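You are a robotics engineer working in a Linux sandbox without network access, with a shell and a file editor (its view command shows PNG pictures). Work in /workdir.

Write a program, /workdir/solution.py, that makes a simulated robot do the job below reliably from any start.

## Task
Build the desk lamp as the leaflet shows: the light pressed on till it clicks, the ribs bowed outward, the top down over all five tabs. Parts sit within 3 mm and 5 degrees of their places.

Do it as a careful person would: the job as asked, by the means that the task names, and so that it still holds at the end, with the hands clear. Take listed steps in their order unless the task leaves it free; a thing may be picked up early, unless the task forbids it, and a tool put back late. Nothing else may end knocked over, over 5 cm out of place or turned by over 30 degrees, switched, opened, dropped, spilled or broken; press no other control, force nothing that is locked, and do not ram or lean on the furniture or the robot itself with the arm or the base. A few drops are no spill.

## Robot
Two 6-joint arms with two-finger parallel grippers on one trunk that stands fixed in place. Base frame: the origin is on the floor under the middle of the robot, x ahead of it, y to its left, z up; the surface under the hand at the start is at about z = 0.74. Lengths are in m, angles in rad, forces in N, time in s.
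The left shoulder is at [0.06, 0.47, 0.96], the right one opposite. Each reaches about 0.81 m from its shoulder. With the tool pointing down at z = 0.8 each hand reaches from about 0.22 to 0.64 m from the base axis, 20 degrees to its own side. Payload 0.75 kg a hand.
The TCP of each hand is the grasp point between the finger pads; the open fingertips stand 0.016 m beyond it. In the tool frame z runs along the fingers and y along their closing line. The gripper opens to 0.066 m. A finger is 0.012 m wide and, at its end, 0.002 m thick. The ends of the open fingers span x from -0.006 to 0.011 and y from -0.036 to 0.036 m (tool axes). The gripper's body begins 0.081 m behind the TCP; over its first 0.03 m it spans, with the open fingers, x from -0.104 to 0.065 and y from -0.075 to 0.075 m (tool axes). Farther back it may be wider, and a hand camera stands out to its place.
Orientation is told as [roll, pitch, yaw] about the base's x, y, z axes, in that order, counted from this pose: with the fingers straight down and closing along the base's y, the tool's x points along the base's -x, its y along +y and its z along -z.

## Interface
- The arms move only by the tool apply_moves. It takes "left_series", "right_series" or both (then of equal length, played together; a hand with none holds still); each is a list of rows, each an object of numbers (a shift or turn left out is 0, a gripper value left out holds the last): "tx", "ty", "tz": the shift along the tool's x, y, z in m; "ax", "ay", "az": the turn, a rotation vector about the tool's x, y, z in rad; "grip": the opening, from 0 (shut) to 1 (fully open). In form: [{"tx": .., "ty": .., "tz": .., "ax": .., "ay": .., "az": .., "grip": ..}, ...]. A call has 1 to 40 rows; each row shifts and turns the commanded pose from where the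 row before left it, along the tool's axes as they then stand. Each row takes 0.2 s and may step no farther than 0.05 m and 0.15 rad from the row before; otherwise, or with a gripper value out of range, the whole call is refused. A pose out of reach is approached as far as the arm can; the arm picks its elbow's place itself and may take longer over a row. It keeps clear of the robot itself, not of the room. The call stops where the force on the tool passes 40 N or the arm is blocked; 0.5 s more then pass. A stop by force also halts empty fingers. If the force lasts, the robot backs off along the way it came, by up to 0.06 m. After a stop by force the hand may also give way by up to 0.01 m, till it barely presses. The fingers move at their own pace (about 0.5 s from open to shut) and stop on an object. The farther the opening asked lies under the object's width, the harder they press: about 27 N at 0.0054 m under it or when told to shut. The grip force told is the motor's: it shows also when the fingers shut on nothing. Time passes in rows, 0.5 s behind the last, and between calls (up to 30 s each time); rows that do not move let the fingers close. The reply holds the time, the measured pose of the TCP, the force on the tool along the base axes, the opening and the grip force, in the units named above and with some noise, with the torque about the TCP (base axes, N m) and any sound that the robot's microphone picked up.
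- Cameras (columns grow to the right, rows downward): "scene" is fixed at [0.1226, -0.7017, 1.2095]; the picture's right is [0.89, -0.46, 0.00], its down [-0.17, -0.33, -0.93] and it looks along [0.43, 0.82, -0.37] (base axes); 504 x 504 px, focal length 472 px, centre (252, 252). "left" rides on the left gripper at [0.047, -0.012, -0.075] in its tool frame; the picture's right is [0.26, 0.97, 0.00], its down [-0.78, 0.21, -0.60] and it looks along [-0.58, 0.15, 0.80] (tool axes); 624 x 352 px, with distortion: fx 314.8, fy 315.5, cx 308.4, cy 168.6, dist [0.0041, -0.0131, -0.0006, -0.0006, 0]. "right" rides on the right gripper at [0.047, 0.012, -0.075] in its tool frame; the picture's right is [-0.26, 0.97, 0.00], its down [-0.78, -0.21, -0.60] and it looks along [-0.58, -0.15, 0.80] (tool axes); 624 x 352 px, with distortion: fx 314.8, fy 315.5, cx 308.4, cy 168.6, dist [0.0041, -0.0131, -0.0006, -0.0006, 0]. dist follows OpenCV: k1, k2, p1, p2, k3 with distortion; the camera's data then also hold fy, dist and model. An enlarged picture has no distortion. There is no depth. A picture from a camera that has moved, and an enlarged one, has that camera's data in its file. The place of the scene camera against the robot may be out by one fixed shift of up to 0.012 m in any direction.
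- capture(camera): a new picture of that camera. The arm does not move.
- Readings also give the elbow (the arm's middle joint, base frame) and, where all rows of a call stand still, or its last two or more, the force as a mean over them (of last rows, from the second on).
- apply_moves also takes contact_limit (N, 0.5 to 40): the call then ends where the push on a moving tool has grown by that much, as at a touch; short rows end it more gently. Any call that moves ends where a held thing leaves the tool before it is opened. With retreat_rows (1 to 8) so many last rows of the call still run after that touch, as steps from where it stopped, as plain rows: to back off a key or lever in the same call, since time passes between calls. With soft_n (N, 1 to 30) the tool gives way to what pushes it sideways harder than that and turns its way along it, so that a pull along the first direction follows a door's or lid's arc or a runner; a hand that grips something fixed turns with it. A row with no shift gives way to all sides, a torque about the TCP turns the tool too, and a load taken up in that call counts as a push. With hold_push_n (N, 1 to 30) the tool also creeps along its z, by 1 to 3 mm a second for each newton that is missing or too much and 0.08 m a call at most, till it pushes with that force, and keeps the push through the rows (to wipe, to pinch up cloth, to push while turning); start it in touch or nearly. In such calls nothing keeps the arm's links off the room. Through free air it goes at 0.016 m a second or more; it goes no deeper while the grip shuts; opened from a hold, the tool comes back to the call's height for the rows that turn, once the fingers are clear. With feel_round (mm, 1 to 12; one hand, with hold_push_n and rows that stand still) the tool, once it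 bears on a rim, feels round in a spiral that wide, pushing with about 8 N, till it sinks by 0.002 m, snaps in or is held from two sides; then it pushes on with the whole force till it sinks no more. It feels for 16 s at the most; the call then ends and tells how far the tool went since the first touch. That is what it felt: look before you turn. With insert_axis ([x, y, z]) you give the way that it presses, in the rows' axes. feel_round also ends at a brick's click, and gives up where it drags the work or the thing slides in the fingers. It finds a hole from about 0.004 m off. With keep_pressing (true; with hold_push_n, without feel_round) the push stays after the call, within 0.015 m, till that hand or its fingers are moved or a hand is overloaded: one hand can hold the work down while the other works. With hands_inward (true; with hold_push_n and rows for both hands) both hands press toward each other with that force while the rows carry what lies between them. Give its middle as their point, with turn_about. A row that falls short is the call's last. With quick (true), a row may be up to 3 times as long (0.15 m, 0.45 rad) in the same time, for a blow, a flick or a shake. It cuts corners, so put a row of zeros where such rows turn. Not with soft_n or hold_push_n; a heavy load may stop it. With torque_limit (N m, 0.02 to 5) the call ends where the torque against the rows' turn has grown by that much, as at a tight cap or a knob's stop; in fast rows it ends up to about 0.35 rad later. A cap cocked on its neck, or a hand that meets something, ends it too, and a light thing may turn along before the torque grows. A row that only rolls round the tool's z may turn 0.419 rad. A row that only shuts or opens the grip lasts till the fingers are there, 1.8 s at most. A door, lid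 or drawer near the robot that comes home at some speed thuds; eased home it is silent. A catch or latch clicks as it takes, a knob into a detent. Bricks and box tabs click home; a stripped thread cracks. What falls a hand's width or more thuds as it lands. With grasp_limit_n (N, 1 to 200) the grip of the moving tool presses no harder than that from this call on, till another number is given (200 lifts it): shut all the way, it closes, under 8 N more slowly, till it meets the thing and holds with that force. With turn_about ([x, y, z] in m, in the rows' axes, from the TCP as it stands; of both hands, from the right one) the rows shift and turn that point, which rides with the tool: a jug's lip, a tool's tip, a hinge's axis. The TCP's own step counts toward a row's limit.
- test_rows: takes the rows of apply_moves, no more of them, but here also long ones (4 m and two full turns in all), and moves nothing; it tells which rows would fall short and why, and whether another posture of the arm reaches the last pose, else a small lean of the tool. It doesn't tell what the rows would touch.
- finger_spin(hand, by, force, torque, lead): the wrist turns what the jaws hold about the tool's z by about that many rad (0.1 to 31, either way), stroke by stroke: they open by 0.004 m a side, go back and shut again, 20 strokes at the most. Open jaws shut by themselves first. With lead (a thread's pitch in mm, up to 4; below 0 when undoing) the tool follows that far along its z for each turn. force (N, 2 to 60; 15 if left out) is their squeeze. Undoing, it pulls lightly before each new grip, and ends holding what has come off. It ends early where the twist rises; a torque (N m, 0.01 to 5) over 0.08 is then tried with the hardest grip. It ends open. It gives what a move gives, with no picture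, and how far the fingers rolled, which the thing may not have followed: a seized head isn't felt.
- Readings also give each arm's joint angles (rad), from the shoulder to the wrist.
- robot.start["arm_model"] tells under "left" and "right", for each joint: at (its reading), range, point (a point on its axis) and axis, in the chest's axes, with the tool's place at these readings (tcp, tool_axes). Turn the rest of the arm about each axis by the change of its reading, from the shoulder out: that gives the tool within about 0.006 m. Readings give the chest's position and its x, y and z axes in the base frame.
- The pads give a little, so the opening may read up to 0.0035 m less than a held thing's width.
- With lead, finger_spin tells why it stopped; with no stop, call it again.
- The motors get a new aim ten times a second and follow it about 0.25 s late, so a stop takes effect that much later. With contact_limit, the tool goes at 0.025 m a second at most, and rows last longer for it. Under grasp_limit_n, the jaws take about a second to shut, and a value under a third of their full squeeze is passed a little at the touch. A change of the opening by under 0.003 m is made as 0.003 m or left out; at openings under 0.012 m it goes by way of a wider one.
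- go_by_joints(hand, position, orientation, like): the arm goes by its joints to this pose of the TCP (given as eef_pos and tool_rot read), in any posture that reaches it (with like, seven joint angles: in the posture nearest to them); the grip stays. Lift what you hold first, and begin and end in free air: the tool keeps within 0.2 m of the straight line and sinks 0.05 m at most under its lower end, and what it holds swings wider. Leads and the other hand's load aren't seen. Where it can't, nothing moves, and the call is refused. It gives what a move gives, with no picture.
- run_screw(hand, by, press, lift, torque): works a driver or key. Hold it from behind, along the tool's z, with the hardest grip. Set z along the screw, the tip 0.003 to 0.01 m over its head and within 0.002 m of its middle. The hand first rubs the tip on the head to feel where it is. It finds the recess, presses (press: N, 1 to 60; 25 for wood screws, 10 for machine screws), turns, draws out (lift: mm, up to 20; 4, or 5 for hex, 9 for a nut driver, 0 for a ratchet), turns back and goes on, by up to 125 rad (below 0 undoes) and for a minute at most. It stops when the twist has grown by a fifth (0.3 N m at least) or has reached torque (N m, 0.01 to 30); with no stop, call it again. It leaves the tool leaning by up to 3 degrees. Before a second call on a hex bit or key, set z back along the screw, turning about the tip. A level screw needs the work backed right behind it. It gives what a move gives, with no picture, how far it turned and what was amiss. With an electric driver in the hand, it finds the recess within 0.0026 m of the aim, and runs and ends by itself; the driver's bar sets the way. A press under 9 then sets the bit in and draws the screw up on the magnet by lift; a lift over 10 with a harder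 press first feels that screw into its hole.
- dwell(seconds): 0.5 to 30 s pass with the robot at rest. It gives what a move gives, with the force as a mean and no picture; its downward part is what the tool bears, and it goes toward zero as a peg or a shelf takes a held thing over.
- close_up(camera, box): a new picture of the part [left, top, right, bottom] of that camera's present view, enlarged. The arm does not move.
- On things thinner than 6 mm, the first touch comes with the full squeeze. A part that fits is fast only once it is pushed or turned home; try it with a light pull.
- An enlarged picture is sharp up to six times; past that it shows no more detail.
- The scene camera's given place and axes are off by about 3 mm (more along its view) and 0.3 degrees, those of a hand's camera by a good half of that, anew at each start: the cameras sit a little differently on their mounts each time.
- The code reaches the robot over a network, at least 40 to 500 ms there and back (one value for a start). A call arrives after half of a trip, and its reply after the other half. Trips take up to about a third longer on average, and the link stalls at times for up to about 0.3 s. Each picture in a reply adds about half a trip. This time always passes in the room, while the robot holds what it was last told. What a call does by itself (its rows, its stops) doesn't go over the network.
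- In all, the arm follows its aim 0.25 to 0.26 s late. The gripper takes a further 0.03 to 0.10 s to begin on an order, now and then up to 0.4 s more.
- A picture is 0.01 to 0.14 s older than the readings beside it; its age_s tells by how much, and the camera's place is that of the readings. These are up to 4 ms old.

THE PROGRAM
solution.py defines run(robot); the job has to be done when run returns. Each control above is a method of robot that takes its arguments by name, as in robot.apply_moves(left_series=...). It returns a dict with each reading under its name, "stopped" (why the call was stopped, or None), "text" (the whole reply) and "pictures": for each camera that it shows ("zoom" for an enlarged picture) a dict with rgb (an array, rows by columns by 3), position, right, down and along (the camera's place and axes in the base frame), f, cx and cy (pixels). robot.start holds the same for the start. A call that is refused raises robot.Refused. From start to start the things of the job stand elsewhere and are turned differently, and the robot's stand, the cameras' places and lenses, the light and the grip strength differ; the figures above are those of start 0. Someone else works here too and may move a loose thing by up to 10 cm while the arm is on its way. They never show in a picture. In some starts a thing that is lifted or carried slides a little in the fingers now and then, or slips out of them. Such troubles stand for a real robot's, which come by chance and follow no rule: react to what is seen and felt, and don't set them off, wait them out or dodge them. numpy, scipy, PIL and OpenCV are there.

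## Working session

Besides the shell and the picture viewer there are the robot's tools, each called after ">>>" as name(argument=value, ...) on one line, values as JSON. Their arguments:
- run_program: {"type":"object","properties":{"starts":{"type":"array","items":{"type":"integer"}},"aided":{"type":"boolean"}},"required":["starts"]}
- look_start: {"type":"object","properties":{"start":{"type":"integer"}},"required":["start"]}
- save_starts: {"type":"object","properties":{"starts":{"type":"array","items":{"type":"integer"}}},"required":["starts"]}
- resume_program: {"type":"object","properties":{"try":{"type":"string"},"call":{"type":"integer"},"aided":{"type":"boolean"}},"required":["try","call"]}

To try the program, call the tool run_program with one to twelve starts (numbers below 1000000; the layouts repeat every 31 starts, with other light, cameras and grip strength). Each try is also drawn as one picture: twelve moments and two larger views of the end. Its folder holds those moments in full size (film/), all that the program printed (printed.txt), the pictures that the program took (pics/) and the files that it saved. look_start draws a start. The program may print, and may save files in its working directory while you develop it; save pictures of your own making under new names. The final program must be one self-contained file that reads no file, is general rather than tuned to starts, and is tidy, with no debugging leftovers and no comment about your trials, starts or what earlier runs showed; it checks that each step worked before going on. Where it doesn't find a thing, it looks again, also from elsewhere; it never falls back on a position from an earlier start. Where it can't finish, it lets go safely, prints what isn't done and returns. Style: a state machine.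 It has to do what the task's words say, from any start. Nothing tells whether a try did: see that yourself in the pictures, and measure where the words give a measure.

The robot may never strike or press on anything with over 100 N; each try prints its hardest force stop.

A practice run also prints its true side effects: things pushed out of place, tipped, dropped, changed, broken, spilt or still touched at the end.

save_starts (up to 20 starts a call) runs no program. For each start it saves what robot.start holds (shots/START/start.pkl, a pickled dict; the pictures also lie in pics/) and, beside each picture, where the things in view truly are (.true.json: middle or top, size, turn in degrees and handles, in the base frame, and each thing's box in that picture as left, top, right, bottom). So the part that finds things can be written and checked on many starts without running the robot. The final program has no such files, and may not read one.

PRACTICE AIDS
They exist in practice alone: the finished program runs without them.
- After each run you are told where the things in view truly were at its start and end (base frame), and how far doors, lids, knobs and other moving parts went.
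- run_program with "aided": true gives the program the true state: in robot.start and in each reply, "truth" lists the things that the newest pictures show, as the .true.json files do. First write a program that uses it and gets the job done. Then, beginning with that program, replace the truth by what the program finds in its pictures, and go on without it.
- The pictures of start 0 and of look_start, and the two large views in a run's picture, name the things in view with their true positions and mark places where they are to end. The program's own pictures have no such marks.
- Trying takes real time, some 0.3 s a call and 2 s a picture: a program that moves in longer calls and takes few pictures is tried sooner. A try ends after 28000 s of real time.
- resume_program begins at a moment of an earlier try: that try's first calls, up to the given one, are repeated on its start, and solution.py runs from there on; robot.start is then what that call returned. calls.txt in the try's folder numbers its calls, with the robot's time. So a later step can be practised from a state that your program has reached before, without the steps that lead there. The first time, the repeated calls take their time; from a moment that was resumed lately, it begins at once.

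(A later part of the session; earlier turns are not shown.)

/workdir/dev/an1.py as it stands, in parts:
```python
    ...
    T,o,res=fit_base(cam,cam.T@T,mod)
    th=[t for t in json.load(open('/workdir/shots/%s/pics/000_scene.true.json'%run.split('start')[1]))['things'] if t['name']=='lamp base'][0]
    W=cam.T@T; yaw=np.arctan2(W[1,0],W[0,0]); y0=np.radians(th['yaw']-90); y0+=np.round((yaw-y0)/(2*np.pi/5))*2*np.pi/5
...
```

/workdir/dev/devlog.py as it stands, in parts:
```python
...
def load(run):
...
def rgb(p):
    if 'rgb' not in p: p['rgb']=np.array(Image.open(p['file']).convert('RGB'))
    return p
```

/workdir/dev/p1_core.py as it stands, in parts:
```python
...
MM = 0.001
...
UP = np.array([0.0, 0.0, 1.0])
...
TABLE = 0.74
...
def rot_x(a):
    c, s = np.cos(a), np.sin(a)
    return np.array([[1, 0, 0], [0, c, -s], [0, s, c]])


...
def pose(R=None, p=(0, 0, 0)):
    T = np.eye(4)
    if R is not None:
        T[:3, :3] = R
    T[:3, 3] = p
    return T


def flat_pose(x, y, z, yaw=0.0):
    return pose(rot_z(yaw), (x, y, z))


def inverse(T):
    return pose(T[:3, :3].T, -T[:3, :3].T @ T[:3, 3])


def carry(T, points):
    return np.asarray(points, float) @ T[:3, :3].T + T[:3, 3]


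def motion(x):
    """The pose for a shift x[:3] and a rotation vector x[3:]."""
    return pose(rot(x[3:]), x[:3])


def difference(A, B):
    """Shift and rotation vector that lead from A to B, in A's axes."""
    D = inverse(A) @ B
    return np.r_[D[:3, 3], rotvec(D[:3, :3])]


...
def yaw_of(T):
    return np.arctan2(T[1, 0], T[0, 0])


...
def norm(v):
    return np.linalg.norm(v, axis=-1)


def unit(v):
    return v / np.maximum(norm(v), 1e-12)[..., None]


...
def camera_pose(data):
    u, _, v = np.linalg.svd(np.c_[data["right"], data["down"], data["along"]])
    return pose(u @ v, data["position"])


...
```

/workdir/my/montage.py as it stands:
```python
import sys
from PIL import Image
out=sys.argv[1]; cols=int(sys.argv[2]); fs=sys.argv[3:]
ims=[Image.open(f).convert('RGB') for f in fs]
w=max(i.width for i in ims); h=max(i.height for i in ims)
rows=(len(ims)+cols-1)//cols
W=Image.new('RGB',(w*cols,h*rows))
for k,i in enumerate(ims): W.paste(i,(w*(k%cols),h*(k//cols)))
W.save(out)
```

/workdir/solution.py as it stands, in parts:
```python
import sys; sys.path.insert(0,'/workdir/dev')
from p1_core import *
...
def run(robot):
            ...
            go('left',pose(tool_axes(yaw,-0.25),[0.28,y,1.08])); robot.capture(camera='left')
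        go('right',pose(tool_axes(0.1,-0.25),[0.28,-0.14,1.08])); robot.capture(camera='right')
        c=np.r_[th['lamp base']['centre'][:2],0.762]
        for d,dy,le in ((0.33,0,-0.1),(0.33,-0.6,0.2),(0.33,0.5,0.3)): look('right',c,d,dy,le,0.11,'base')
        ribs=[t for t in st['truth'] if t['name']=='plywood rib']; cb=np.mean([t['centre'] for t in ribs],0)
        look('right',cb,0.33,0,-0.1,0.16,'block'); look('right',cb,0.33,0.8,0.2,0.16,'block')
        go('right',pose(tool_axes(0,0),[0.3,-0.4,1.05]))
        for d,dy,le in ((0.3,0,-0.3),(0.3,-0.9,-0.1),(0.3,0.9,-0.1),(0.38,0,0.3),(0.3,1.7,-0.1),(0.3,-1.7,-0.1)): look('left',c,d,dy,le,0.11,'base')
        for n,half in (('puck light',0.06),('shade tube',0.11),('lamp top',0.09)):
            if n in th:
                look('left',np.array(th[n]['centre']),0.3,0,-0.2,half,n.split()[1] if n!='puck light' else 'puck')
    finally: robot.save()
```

View /workdir/my/m1.png

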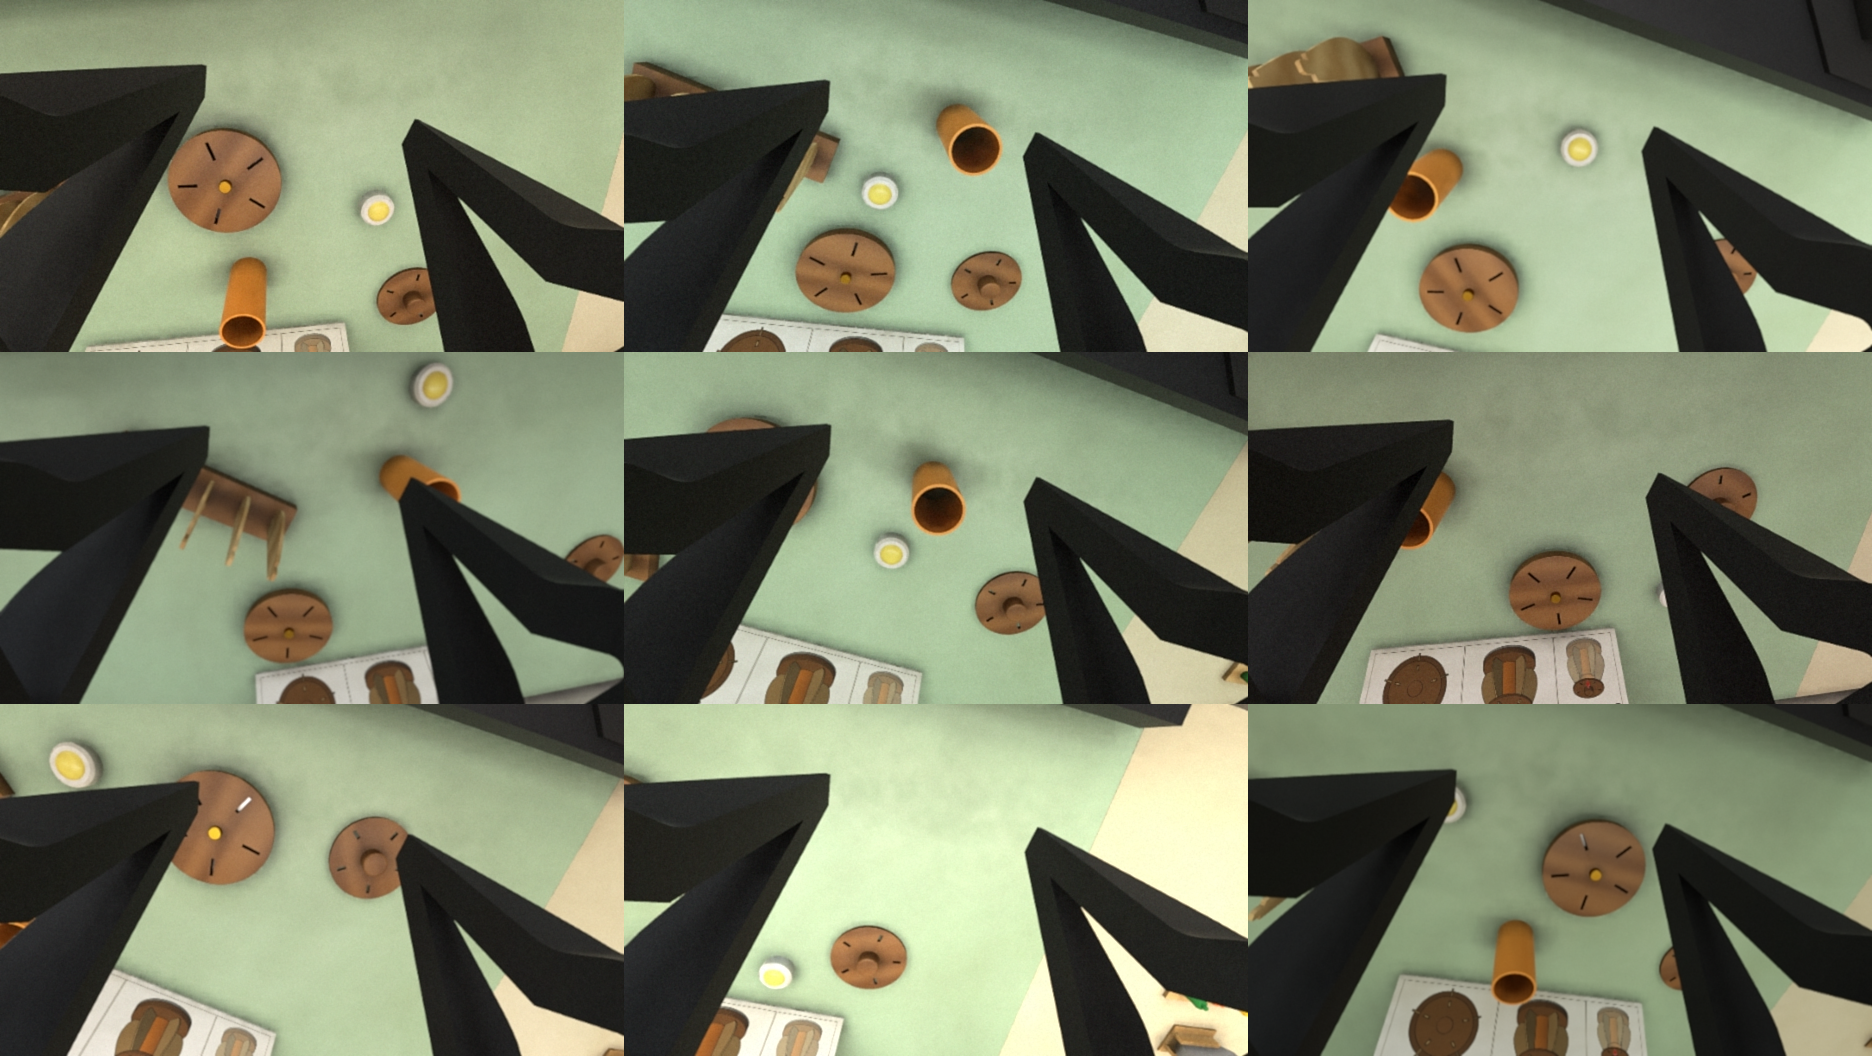

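```bash
cd /workdir; cat > dev/col1.py <<'E'
import sys; sys.path.insert(0,'/workdir/dev')
from devlog import *
import cv2
S=(1,3,4,5,6,8,12,19,21,24,26,30)
def matcol(im):
    g=im.reshape(-1,3); m=(g[:,1]>g[:,0]*1.02)&(g[:,1]>g[:,2]*1.02)&(g[:,1]>70)
    return np.median(g[m],0),m.mean()
tiles=[]
for tag in ('base','top','tube','puck','block'):
    H=np.zeros((300,300)); L=np.zeros((300,300))
    for s in S:
        st,log,pics=load(f'010_start{s}')
        for p in pics:
            if p['tag']!=tag: continue
            im=cv2.GaussianBlur(rgb(p)['rgb'].astype(np.float32),(0,0),1.2)+4
            m,fr=matcol(im)
            if tag=='base' and p['n']<17 or tag=='top': print(s,p['hand'],m.round(),np.log(m/m[1]).round(2),round(fr,2))
            c=im[60:290,190:440].reshape(-1,3)/m
            c=c[c.max(1)>0.3]
            u=np.log(c[:,0]/c[:,1]); v=np.log(c[:,2]/c[:,1])
            h=np.histogram2d(v,u,bins=300,range=[[-1.6,0.4],[-0.4,1.6]])[0]; H+=h
            L+=np.histogram2d(v,u,bins=300,range=[[-1.6,0.4],[-0.4,1.6]],weights=c[:,0])[0]
    t=cv2.applyColorMap(np.clip(np.log1p(H)*28,0,255).astype(np.uint8),cv2.COLORMAP_JET)
    t=cv2.resize(t,None,fx=2,fy=2,interpolation=cv2.INTER_NEAREST)
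    for k in range(0,600,60): t[k,::4]=255; t[::4,k]=255
    cv2.putText(t,tag+' u -0.4..1.6 ; v -1.6..0.4',(5,20),0,0.6,(255,255,255),2); tiles.append(t)
tiles.append(tiles[0]*0)
cv2.imwrite('/workdir/my/m1.png',np.vstack([np.hstack(tiles[:3]),np.hstack(tiles[3:])]))
E
python3 dev/col1.py
```

```text
1 right [162. 181. 149.] [-0.11  0.   -0.19] 0.53
3 right [141. 153. 126.] [-0.09  0.   -0.2 ] 0.51
3 right [154. 169. 139.] [-0.09  0.   -0.2 ] 0.55
8 right [178. 192. 154.] [-0.08  0.   -0.22] 0.58
8 right [174. 189. 151.] [-0.08  0.   -0.22] 0.58
12 right [141. 149. 117.] [-0.05  0.   -0.24] 0.54
12 right [150. 159. 124.] [-0.05  0.   -0.24] 0.53
21 right [144. 158. 128.] [-0.09  0.   -0.21] 0.56
21 right [152. 169. 136.] [-0.1   0.   -0.22] 0.59
24 right [166. 175. 135.] [-0.05  0.   -0.26] 0.58
24 right [153. 162. 124.] [-0.05  0.   -0.26] 0.56
26 right [167. 181. 140.] [-0.08  0.   -0.26] 0.6
26 right [157. 170. 132.] [-0.08  0.   -0.25] 0.58
1 left [164. 181. 151.] [-0.1   0.   -0.18] 0.6
3 left [147. 159. 126.] [-0.08  0.   -0.23] 0.59
4 left [172. 198. 162.] [-0.14  0.   -0.2 ] 0.64
5 left [180. 199. 164.] [-0.1  0.  -0.2] 0.64
6 left [160. 179. 147.] [-0.11  0.   -0.2 ] 0.62
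8 left [167. 189. 153.] [-0.13  0.   -0.21] 0.63
12 left [136. 153. 125.] [-0.12  0.   -0.2 ] 0.64
19 left [166. 179. 146.] [-0.07  0.   -0.2 ] 0.61
21 left [163. 176. 141.] [-0.08  0.   -0.22] 0.58
24 left [174. 187. 151.] [-0.07  0.   -0.22] 0.61
26 left [201. 221. 176.] [-0.1   0.   -0.23] 0.59
30 left [163. 183. 144.] [-0.11  0.   -0.24] 0.59
```

View /workdir/my/m1.png

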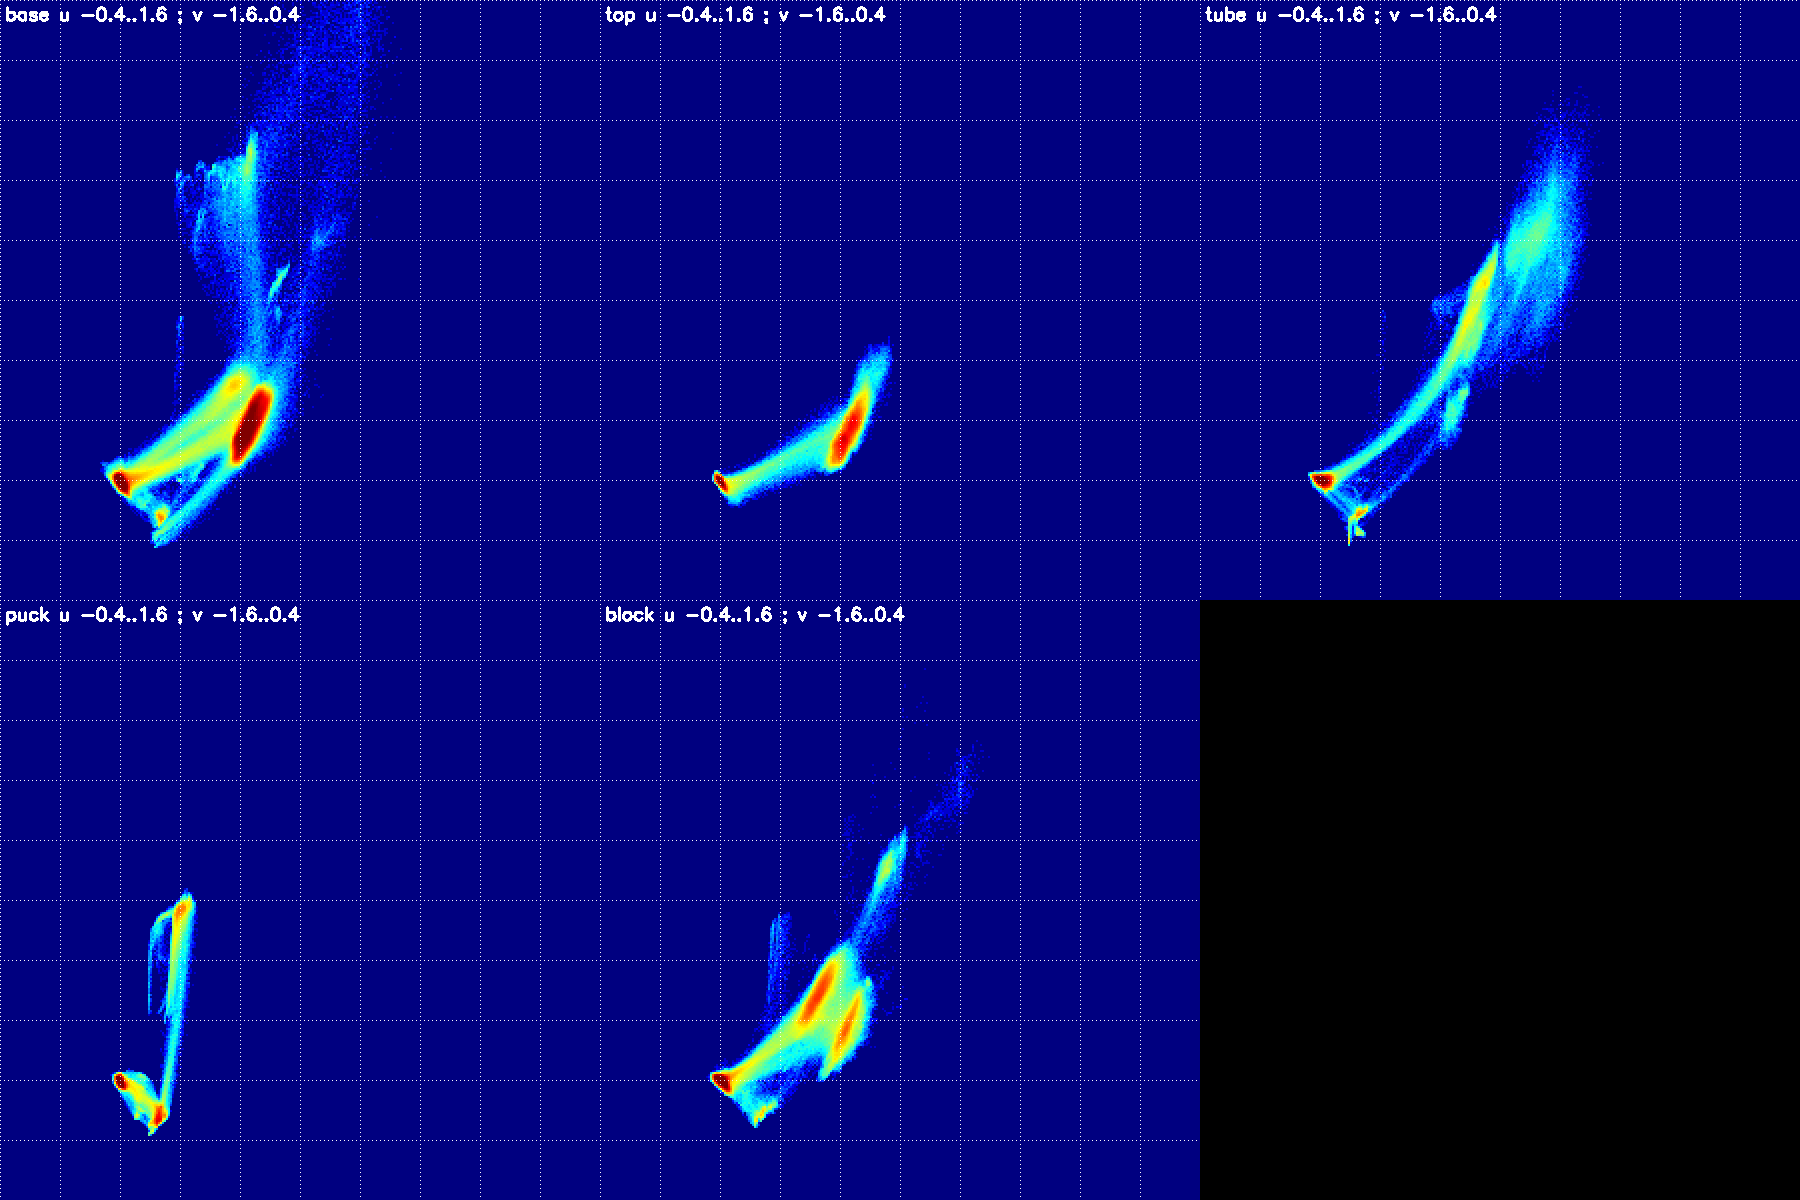

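```bash
cd /workdir; python3 - <<'E'
import sys; sys.path.insert(0,'dev')
from devlog import *
import subprocess
fs=[]
for s,tag,k in ((3,'base',3),(24,'base',2),(26,'base',4),(4,'top',0),(5,'puck',0),(8,'tube',0),(6,'block',0),(12,'block',1),(30,'block',0)):
    st,log,pics=load(f'010_start{s}'); L=[p for p in pics if p['tag']==tag]; fs.append(L[min(k,len(L)-1)]['file'])
subprocess.run(['python3','my/montage.py','my/m1.png','3']+fs)
E
ls runs/008_start0/pics/*.png | wc -l; grep -n "RIB\|bow" dev/an*.py | head
```

```text
19
```

View /workdir/my/m1.png

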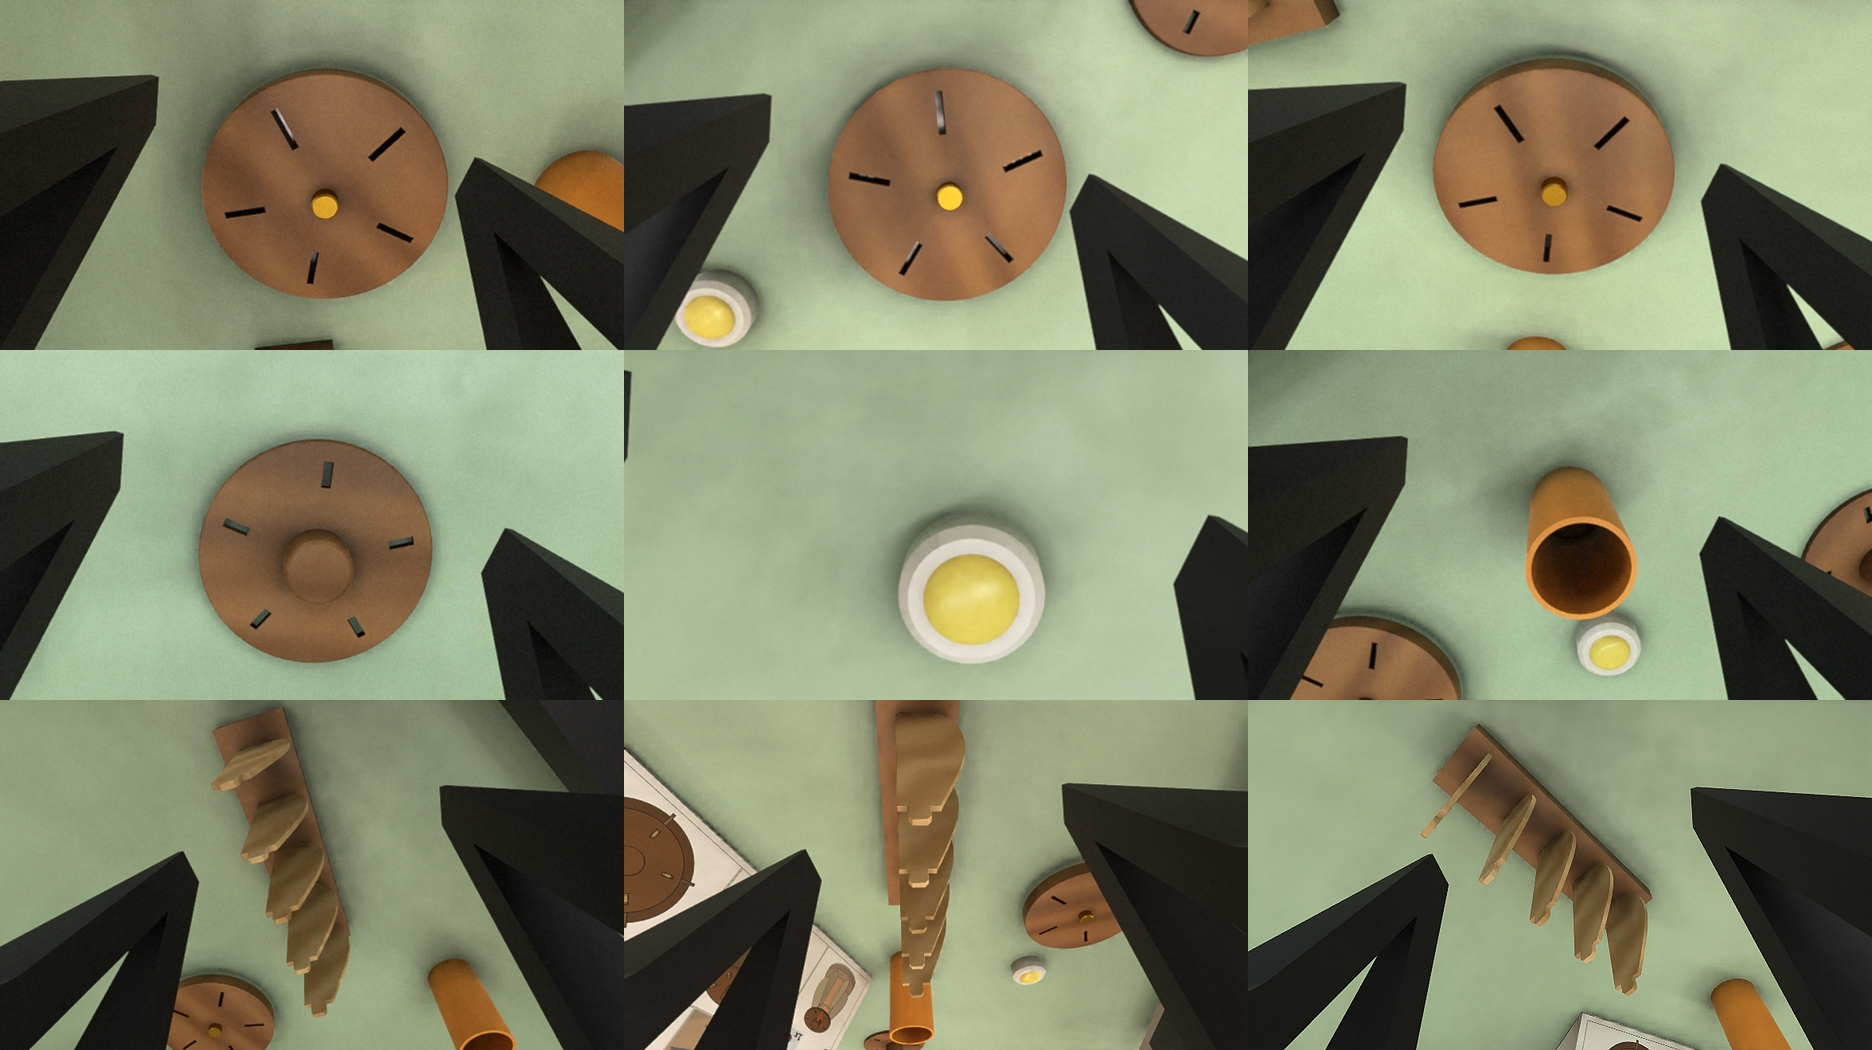

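```bash
cd /workdir; cat > dev/p2_vision.py <<'E'
from p1_core import *  # DBG


# ---------------------------------------------------------------- pictures

OTHER, MAT, WALNUT, PLYWOOD, ORANGE, YELLOW, WHITE, DARK, OUTSIDE = range(9)
REDNESS, YELLOWNESS, PALENESS = (1.0, -0.5, -0.5), (0.5, 0.5, -1.0), (0.3, -1.0, 0.7)


def grow(mask, by):
    return cv2.distanceTransform((~mask).astype(np.uint8), cv2.DIST_L2, 3) <= by


def mat_colour(rgb):
    """The colour of the green mat, which serves as the grey card; None if little of it shows."""
    pixels = rgb[::3, ::3].reshape(-1, 3)
    green = (pixels[:, 1] > 1.02 * pixels[:, 0]) & (pixels[:, 1] > 1.1 * pixels[:, 2]) & (pixels[:, 1] > 90)
    return np.median(pixels[green], axis=0) if green.mean() > 0.15 else None


class View:
    """A picture with its camera's pose and its pixels sorted into colour classes."""

    def __init__(self, data, camera, mat):
        self.pose = camera
        self.focal = np.array([data["f"], data.get("fy", data["f"])])
        self.centre = np.array([data["cx"], data["cy"]])
        self.dist = data.get("dist", np.zeros(5))
        self.colour = (data["rgb"].astype(np.float32) + 4) / np.float32(mat + 4)
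        self.size = np.array(self.colour.shape[1::-1])
        smooth = cv2.GaussianBlur(self.colour, (0, 0), 1.0)
        u, v = np.log(smooth[..., 0] / smooth[..., 1]), np.log(smooth[..., 2] / smooth[..., 1])
        w, light = u + 0.45 * v, smooth.max(axis=2)
        self.labels = np.select(
            [(light < 0.34) & (u < 0.3), (abs(u - 0.02) < 0.09) & (abs(v) < 0.065), (v < -0.24) & (w < 0.09),
             (v < -0.49) & (u > 0.42), (v < -0.55), w > 0.28, (u > 0.21) & (v < -0.12),
             (v > 0.05) & (u > 0.05) & (u < 0.22) & (light > 0.6)],
            [DARK, MAT, YELLOW, ORANGE, YELLOW, WALNUT, PLYWOOD, WHITE], OTHER).astype(np.uint8)
        thick = ~grow(self.labels != DARK, 0.02 * data["f"])
        self.hidden = grow(thick, 0.035 * data["f"]) & grow(self.labels == DARK, 0.008 * data["f"])

    def pixels(self, points):
        """Pixel places of points given in the camera's frame."""
        depth = np.maximum(points[..., 2], 1e-3)
        x, y = np.clip(points[..., 0] / depth, -3, 3), np.clip(points[..., 1] / depth, -3, 3)
        k1, k2, p1, p2, _ = self.dist
        r2 = np.minimum(x * x + y * y, 1.6)
        gain = 1 + r2 * (k1 + r2 * k2)
        bent = np.stack([x * gain + 2 * p1 * x * y + p2 * (r2 + 2 * x * x),
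                         y * gain + 2 * p2 * x * y + p1 * (r2 + 2 * y * y)], axis=-1)
        return bent * self.focal + self.centre

    def project(self, points):
        return self.pixels(carry(inverse(self.pose), points))

    def read(self, image, uv, outside):
        inside = ((uv >= 0) & (uv < self.size)).all(axis=-1)
        index = np.clip(uv, 0, self.size - 1).astype(int)
        return np.where(inside, image[index[..., 1], index[..., 0]], outside)

    def classes(self, points):
        return self.read(self.labels, self.project(points), OUTSIDE)

    def cover(self, bodies, margin=1.5 * MM):
        """The pixels behind the fingers and behind these convex bodies (sets of corner points)."""
        mask = self.hidden.astype(np.uint8)
        for corners in bodies:
            hull = cv2.convexHull(np.round(self.project(corners)).astype(np.int32))
            width = 2 * margin * self.focal[0] / norm(corners.mean(axis=0) - self.pose[:3, 3])
            cv2.fillConvexPoly(mask, hull, 1)
            cv2.polylines(mask, [hull], True, 1, int(width) + 1)
        return mask.astype(bool)


# ---------------------------------------------------------------- models of the parts

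def ring(radius, z=0.0, count=16):
    a = np.arange(count) * 2 * np.pi / count
    return np.c_[radius * np.cos(a), radius * np.sin(a), np.full(count, z)] * MM


def rectangle(x0, x1, y0, y1, z=0.0):
    return np.array([[x0, y0, z], [x1, y0, z], [x1, y1, z], [x0, y1, z]]) * MM


def along_outline(corners, spacing):
    """Points along a closed outline, with the direction of the side that each lies on."""
    points, tangents = [], []
    for a, b in zip(corners, np.roll(corners, -1, axis=0)):
        n = max(1, round(norm(b - a) / spacing))
        points += [a + (b - a) * (k + 0.5) / n for k in range(n)]
        tangents += [unit(b - a)] * n
    return np.array(points), np.array(tangents)


def edge_rows(points, tangents, one, other, channel, always=False):
    """Edge samples: place, direction, the normals of the two faces that meet, colour weights, and
    whether the edge shows always or only where it is part of the silhouette."""
    parts = [np.broadcast_to(x, points.shape) for x in (points, tangents, one, other, channel)]
    return np.c_[np.hstack(parts), np.full(len(points), float(always))]


def solid_edges(corners, depth, channel, spacing=3 * MM, bottom=True):
    """The edges of a flat outline (counter-clockwise) that is drawn down by depth."""
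    points, tangents = along_outline(corners, spacing)
    outward = np.cross(tangents, UP)
    rows = [edge_rows(points, tangents, outward, UP, channel)]
    if bottom:
        rows.append(edge_rows(points - UP * depth, tangents, outward, -UP, channel))
    sides = np.cross(unit(np.roll(corners, -1, axis=0) - corners), UP)
    for drop in np.arange(0.7 * spacing, depth - 0.5 * spacing, spacing):
        rows.append(edge_rows(corners - UP * drop, UP, sides, np.roll(sides, 1, axis=0), channel))
    return np.vstack(rows)


def marking_edges(corners, channel, spacing=2 * MM):
    """The edges of a patch on a face; the channel is higher inside than around it."""
    points, tangents = along_outline(corners, spacing)
    outward = np.cross(tangents, UP)
    return edge_rows(points, tangents, outward, outward, channel, always=True)


def placed_edges(rows, T):
    turned = [rows[:, k:k + 3] @ T[:3, :3].T for k in (3, 6, 9)]
    return np.hstack([carry(T, rows[:, :3])] + turned + [rows[:, 12:]])


def slot_edges(inner, outer, width):
    rows = marking_edges(rectangle(inner, outer, -width / 2, width / 2), np.negative(REDNESS))
    return np.vstack([placed_edges(rows, flat_pose(0, 0, 0, k * FIFTH)) for k in range(5)])


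def slot_points(*radii):
    return np.vstack([ring(r, 0, 5) for r in radii])


class Probes:
    """Points of a part and around it, each with what its colour class counts for."""

    def __init__(self, *groups):
        self.points = np.vstack([points for points, *_ in groups])
        tables = []
        for points, weight, wanted, covering in groups:
            table = np.full(OUTSIDE + 1, -1.0)
            table[[DARK, OUTSIDE, *covering]] = 0
            table[list(wanted)] = 1
            tables.append(np.tile(table * weight / len(points), (len(points), 1)))
        self.table = np.vstack(tables) / sum(weight for _, weight, *_ in groups)

    def score(self, view, poses):
        points = np.einsum("nij,kj->nki", poses[:, :3, :3], self.points) + poses[:, None, :3, 3]
        return self.table[np.arange(len(self.points)), view.classes(points)].sum(axis=1)


class Part:
    def __init__(self, name, level, radius, height, colour, probes, edges, period=0.0, marks=None):
        self.name = name
        self.level = TABLE + level * MM      # height of its origin when it stands on the table
        self.radius, self.height = radius * MM, height * MM
        self.colour, self.probes, self.edges = colour, probes, edges
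        self.period, self.marks = period, marks    # the turn after which it looks the same, and what shows it


FIFTH = 2 * np.pi / 5
SLOT_RADIUS = 48 * MM
RIB_BODY, RIB_TAB, RIB_TOP = 115.5 * MM, 15.5 * MM, 127.5 * MM
RIB_PITCH = 46 * MM
UPRIGHT = pose(rot_x(np.pi / 2))


def rib_outline():
    t = np.linspace(0, 1, 13)
    bow = np.c_[15 - 7 * t + 16.4 * np.sin(np.pi * t ** 0.7), 115.5 * t]
    top = [(2, 115.5), (2, 124.5), (0, 127.5), (-8, 127.5), (-10, 124.5), (-10, 115.5), (-16, 115.5)]
    foot = [(-16, 0), (-12, 0), (-12, -14.5), (-11, -15.5), (11, -15.5), (12, -14.5), (12, 0)]
    outline = np.vstack([bow, top, foot])
    return np.c_[outline, np.full(len(outline), 2.0)] * MM


RIB_EDGES = placed_edges(solid_edges(rib_outline(), 4 * MM, REDNESS), UPRIGHT)
RIB_CORNERS = carry(UPRIGHT, np.vstack([rib_outline(), rib_outline() - 4 * MM * UP]))
RIB_FACE = np.array([(x, 0, z) for x, z in ((-8, 30), (18, 30), (-8, 65), (18, 65), (-8, 100), (8, 100), (-4, 121))]) * MM
RIB_SEATS = [flat_pose(0, k * RIB_PITCH, 0) for k in range(-2, 3)]
STANDING = (PLYWOOD, ORANGE, OTHER)

BASE = Part("base", 22, 72, 33, (WALNUT,),
            Probes((ring(65, 0, 24), 3, (WALNUT,), STANDING), (ring(86, -11, 24), 3, (MAT,), STANDING),
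                   (ring(4, 11, 6), 1, (YELLOW, ORANGE, WHITE), (PLYWOOD, OTHER))),
            np.vstack([solid_edges(ring(72, 0, 120), 0, REDNESS, bottom=False), slot_edges(36, 60.3, 4.3)]),
            FIFTH, Probes((slot_points(40, 48, 56), 1, (DARK, OTHER, WHITE, MAT, PLYWOOD), ())))
TOP = Part("top", 6, 60, 26, (WALNUT,),
           Probes((ring(55, 0, 24), 3, (WALNUT,), STANDING), (ring(67, -3, 24), 3, (MAT,), STANDING),
                  (ring(4, 12, 6), 1, (WALNUT,), ())),
           np.vstack([solid_edges(ring(60, 0, 120), 6 * MM, REDNESS), slot_edges(37.5, 50.5, 4.7)]),
           FIFTH, Probes((slot_points(40, 44, 48), 1, (DARK, OTHER, MAT), ())))
PUCK = Part("light", 0, 24.5, 27, (YELLOW,),
            Probes((ring(10, 26, 8), 2, (YELLOW,), ()), (ring(20, 23, 12), 1, (WHITE,), (OTHER,)),
                   (ring(37, 12, 12), 1, (MAT,), STANDING + (WALNUT,))),
            np.vstack([marking_edges(ring(16, 24, 48), YELLOWNESS),
                       solid_edges(ring(24.5, 20, 60), 20 * MM, PALENESS)]))
TUBE = Part("tube", 0, 28, 111, (ORANGE,),
            Probes((np.vstack([ring(23, 111, 12), ring(22, 5, 12)]), 2, (ORANGE,), (WALNUT,)),
                   (np.vstack([ring(35, 111, 16), ring(35, 0, 16)]), 2, (MAT,), (WALNUT, PLYWOOD, WHITE, OTHER))),
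            solid_edges(ring(28, 111, 72), 111 * MM, REDNESS))
BLOCK = Part("block", 20, 119, 148, (WALNUT, PLYWOOD),
             Probes((along_outline(rectangle(-24, 24, -109, 109), 14 * MM)[0], 1, (WALNUT,), STANDING),
                    (along_outline(rectangle(-41, 41, -126, 126, -10), 14 * MM)[0], 1, (MAT,), STANDING)),
             solid_edges(rectangle(-30, 30, -115, 115), 20 * MM, REDNESS), np.pi)


# ---------------------------------------------------------------- finding and measuring

def grid_poses(xs, ys, z, yaws=(0.0,)):
    x, y, yaw = (a.ravel() for a in np.meshgrid(xs, ys, yaws))
    poses = np.tile(np.eye(4), (len(x), 1, 1))
    poses[:, 0, 0] = poses[:, 1, 1] = np.cos(yaw)
    poses[:, 0, 1], poses[:, 1, 0] = -np.sin(yaw), np.sin(yaw)
    poses[:, :3, 3] = np.c_[x, y, np.full(len(x), z)]
    return poses


def best_pose(view, probes, poses):
    """The best-scoring pose; of several that score alike, the middle one."""
    scores = np.concatenate([probes.score(view, poses[k:k + 4000]) for k in range(0, len(poses), 4000)])
    best = poses[scores.argmax()]
    alike = poses[(scores > scores.max() - 0.02) & (norm(poses[:, :3, 3] - best[:3, 3]) < 0.015)]
    alike = alike[alike[:, :3, 0] @ best[:3, 0] > 0.98]
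    return flat_pose(*alike[:, :3, 3].mean(axis=0), yaw_of(alike.mean(axis=0))), scores.max()


def spot(view, part, near=(0.47, 0.15), span=(0.3, 0.62), level=None):
    """Where the part most likely stands upright in this view, and how well it matches (1 at best)."""
    level = part.level if level is None else level
    step = min(part.radius / 6, 8 * MM)
    cells = grid_poses(*(c + np.arange(-s, s + step / 2, step) for c, s in zip(near, span)), level)
    likely = grow(np.isin(view.labels, part.colour), 0.03 * view.focal[0])
    cells = cells[view.read(likely, view.project(cells[:, :3, 3] + UP * 0.01), False)]
    if not len(cells):
        return None, -1.0
    coarse, fine = (np.arange(0, np.pi, 0.1), np.arange(-4, 5) * 0.02) if part is BLOCK else ([0.0], np.zeros(1))
    T, _ = best_pose(view, part.probes, np.vstack([cells @ flat_pose(0, 0, 0, yaw) for yaw in coarse]))
    shifts = np.linspace(-step, step, 9)
    T, score = best_pose(view, part.probes, grid_poses(T[0, 3] + shifts, T[1, 3] + shifts, level, yaw_of(T) + fine))
    if part.marks:
        shifts = np.arange(-3, 4) * MM
        T, _ = best_pose(view, part.marks, grid_poses(T[0, 3] + shifts, T[1, 3] + shifts, level,
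                                                      np.arange(0, part.period, 0.025)))
    return T, score


def find_edges(view, rows, T, reach, hidden):
    """Seeks the model's visible edges across their direction, up to reach pixels off.
    Returns the samples found, their normals and places in the picture, and how many were sought."""
    eye = inverse(T)[:3, 3] - rows[:, :3]
    one, other = (eye * rows[:, 6:9]).sum(axis=1), (eye * rows[:, 9:12]).sum(axis=1)
    shown = (one * other < 0) | (rows[:, 15] > 0)
    rows, outward = rows[shown], (abs(other)[:, None] * rows[:, 6:9] + abs(one)[:, None] * rows[:, 9:12])[shown]
    outward[rows[:, 15] > 0] = rows[rows[:, 15] > 0, 6:9]
    uv = view.pixels(carry(T, rows[:, :3]))
    normals = unit(view.pixels(carry(T, rows[:, :3] + 1e-4 * rows[:, 3:6])) - uv)[:, ::-1] * (1, -1)
    normals *= np.sign(((view.pixels(carry(T, rows[:, :3] + 1e-4 * unit(outward))) - uv) * normals).sum(axis=1))[:, None]
    blur = max(0.8, view.focal[0] / 1200)
    steps = np.arange(-reach - 2 * blur, reach + 2 * blur + 0.01, 0.5)
    lines = uv[:, None] + steps[:, None] * normals[:, None]
    free = ~view.read(hidden, lines[:, abs(steps) <= 3], True).any(axis=1)
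    rows, uv, normals, lines = rows[free], uv[free], normals[free], lines[free]
    if not len(rows):
        return rows, normals, uv, 0
    grid = np.float32(lines - 0.5)
    profiles = cv2.remap(view.colour, grid[..., 0], grid[..., 1], cv2.INTER_LINEAR, borderMode=cv2.BORDER_REPLICATE)
    slopes = -ndimage.gaussian_filter1d((profiles * rows[:, None, 12:15]).sum(axis=2), 2 * blur, order=1, mode="nearest")
    slopes *= 2 * blur * ~view.read(hidden, lines, True)
    peak = (slopes * np.exp(-0.5 * (steps / (1.5 * reach)) ** 2) * (abs(steps) <= reach)).argmax(axis=1)
    a, b, c = (slopes[np.arange(len(peak)), np.clip(peak + k, 0, len(steps) - 1)] for k in (-1, 0, 1))
    offsets = steps[peak] + 0.25 * (a - c) / np.minimum(a - 2 * b + c, -1e-9)
    found = (b > 0.012) & (b >= a) & (b >= c)
    return rows[found], normals[found], (uv + offsets[:, None] * normals)[found], len(rows)


def fit(view, rows, guess, spread, reach=4 * MM, bodies=(), start=None):
    """Fits an edge model's pose. spread is how far it may lie from guess, as shifts and turns in
    its own axes. Returns the pose, the share of its visible edges that match, and their number."""
    hidden = view.cover(bodies)
    prior = inverse(view.pose) @ guess
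    T = prior if start is None else inverse(view.pose) @ start
    noise = max(0.7, view.focal[0] / 900)
    reach = max(reach * view.focal[0] / norm(carry(T, rows[:, :3].mean(axis=0))), 3 * noise)
    for reach in np.r_[reach, np.geomspace(reach, 3 * noise, 5)]:
        found, normals, places, sought = find_edges(view, rows, T, reach, hidden)
        if len(found) < 8:
            return guess, 0.0, 0

        def misses(pose_):
            return ((view.pixels(carry(pose_, found[:, :3])) - places) * normals).sum(axis=1)

        for width in np.geomspace(reach, max(reach / 4, noise), 4):
            miss = misses(T)
            slopes = np.stack([(misses(T @ motion(d)) - miss) * 1e5 for d in np.eye(6) * 1e-5], axis=1)
            weights = 1 / (1 + (miss / width) ** 2) / noise
            system = np.vstack([slopes * weights[:, None], np.diag(1 / np.asarray(spread))])
            T = T @ motion(-np.linalg.lstsq(system, np.r_[miss * weights, difference(prior, T) / spread], rcond=None)[0])
    matched = int((abs(misses(T)) < 1.5 * noise).sum())
    view.debug = getattr(view, "debug", []) + [(places, misses(T), view.pixels(carry(T, found[:, :3])), found, normals)]  # DBG
    return view.pose @ T, matched / sought, matched
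E
cat > dev/dbg.py <<'E'
from p2_vision import *
PAL=np.array([(128,0,128),(0,160,0),(140,70,30),(230,200,120),(255,120,0),(255,255,0),(255,255,255),(0,0,0),(0,0,255)],np.uint8)
def label_img(v):
    o=PAL[v.labels].copy(); o[v.hidden]=(o[v.hidden]//2+(0,0,70)); return o
def overlay(v,k=1,crop=None):
    im=np.clip(v.colour*[165,180,150],0,255).astype(np.uint8)
    im=cv2.resize(im,None,fx=k,fy=k,interpolation=cv2.INTER_CUBIC)
    noise=max(0.7,v.focal[0]/900)
    for places,miss,uv,*_ in getattr(v,'debug',[]):
        for p,m in zip(uv,miss):
            cv2.circle(im,(int(p[0]*k),int(p[1]*k)),0 if k<2 else 1,(0,0,255) if abs(m)<1.5*noise else (255,0,0),-1)
    return im
def mark(im,v,P,col=(255,0,255),k=1):
    for p in v.project(np.atleast_2d(P)): cv2.circle(im,(int(p[0]*k),int(p[1]*k)),1,col,-1)
def sheet(ims,cols,out='/workdir/my/m1.png'):
    h=max(i.shape[0] for i in ims); w=max(i.shape[1] for i in ims); rows=-(-len(ims)//cols)
    W=np.zeros((rows*h,cols*w,3),np.uint8)
    for k,i in enumerate(ims): W[k//cols*h:k//cols*h+i.shape[0],k%cols*w:k%cols*w+i.shape[1]]=i
    cv2.imwrite(out,W[...,::-1])
def text(im,s,y=15): cv2.putText(im,s,(4,y),0,0.5,(255,255,255),3); cv2.putText(im,s,(4,y),0,0.5,(200,0,0),1)
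NAMES={'base':'lamp base','top':'lamp top','light':'puck light','tube':'shade tube','block':'slotted block'}
E
cat > dev/t1.py <<'E'
import sys; sys.path.insert(0,'/workdir/dev')
from devlog import *; from dbg import *
import time
S=(1,3,4,5,6,8,12,19,21,24,26,30)
ims=[]
for s in S:
    st,log,pics=load(f'010_start{s}'); th={t['name']:t for t in st['truth']}
    for p in pics:
        for t in p['truth'] or []: th.setdefault(t['name'],t)
    t0=time.time(); res={}
    for i,p in enumerate([p for p in pics if p['tag']=='survey']):
        v=View(rgb(p),camera_pose(p),mat_colour(p['rgb']))
        if i==2 and s in (3,4,6,19,26,24): ims.append(label_img(v))
        if i==0 and s in (3,4,26): ims.append(label_img(v))
        for part in (BASE,TOP,PUCK,TUBE,BLOCK):
            T,sc=spot(v,part)
            if T is not None and NAMES[part.name] in th:
                res.setdefault(part.name,[]).append((sc,norm(T[:2,3]-th[NAMES[part.name]]['centre'][:2])*1000))
    print(s,'%.1fs'%(time.time()-t0),' | '.join('%s ok %.2f(%d) bad %.2f'%(n,*max([x for x in r if x[1]<45],default=(-1,0)),max([x[0] for x in r if x[1]>=45],default=-1)) for n,r in res.items()))
sheet(ims,3)
E
python3 dev/t1.py
```

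```text
1 4.4s base ok 1.00(14) bad 0.29 | top ok 1.00(14) bad 0.50 | block ok 0.70(26) bad 0.42 | light ok 0.96(10) bad -0.37 | tube ok 0.42(5) bad -1.00
3 4.3s base ok 0.95(6) bad 0.25 | top ok 1.00(9) bad 0.45 | block ok 0.72(24) bad 0.33 | light ok 1.00(6) bad -1.00 | tube ok 0.61(5) bad -1.00
4 5.0s base ok 0.98(26) bad 0.34 | top ok 1.00(31) bad 0.58 | block ok 0.52(27) bad 0.34 | light ok 1.00(11) bad -1.00 | tube ok 0.55(1) bad 0.02
5 4.4s base ok 0.41(30) bad 0.79 | top ok 0.89(37) bad 0.73 | block ok 0.73(24) bad 0.34 | light ok 1.00(41) bad 0.88 | tube ok 0.53(27) bad -1.00
6 5.1s base ok 1.00(26) bad 0.25 | top ok 0.98(21) bad 0.50 | light ok 1.00(15) bad 0.19 | block ok 0.54(16) bad 0.34 | tube ok 0.77(12) bad 0.07
8 4.7s base ok 0.73(17) bad 0.32 | top ok 1.00(15) bad 0.54 | block ok 0.76(43) bad 0.35 | light ok 1.00(18) bad -1.00 | tube ok 0.46(16) bad -1.00
12 4.8s base ok 1.00(20) bad 0.16 | top ok 1.00(23) bad 0.91 | block ok 0.65(29) bad 0.36 | light ok 1.00(31) bad -1.00 | tube ok 0.64(38) bad 0.01
19 4.3s base ok 0.93(32) bad 0.29 | top ok 0.95(28) bad 0.52 | tube ok 0.36(15) bad 0.08 | block ok 0.80(27) bad 0.34 | light ok 0.98(38) bad -0.50
21 4.3s base ok 1.00(19) bad 0.29 | top ok 0.98(22) bad 0.46 | block ok 0.79(18) bad 0.36 | light ok 1.00(18) bad -0.33 | tube ok 0.32(17) bad -1.00
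24 5.0s base ok 1.00(14) bad 0.30 | top ok 0.88(14) bad 0.38 | light ok 1.00(9) bad 0.04 | block ok 0.57(16) bad 0.35 | tube ok 0.61(18) bad 0.10
26 4.1s base ok 1.00(8) bad 0.21 | top ok 1.00(11) bad 0.48 | tube ok 0.55(11) bad 0.11 | block ok 0.62(10) bad 0.33 | light ok 1.00(11) bad 0.02
30 5.1s base ok 1.00(24) bad 0.24 | top ok 1.00(17) bad 0.50 | block ok 0.78(6) bad 0.38 | light ok 1.00(17) bad -1.00 | tube ok 0.61(27) bad 0.03
```

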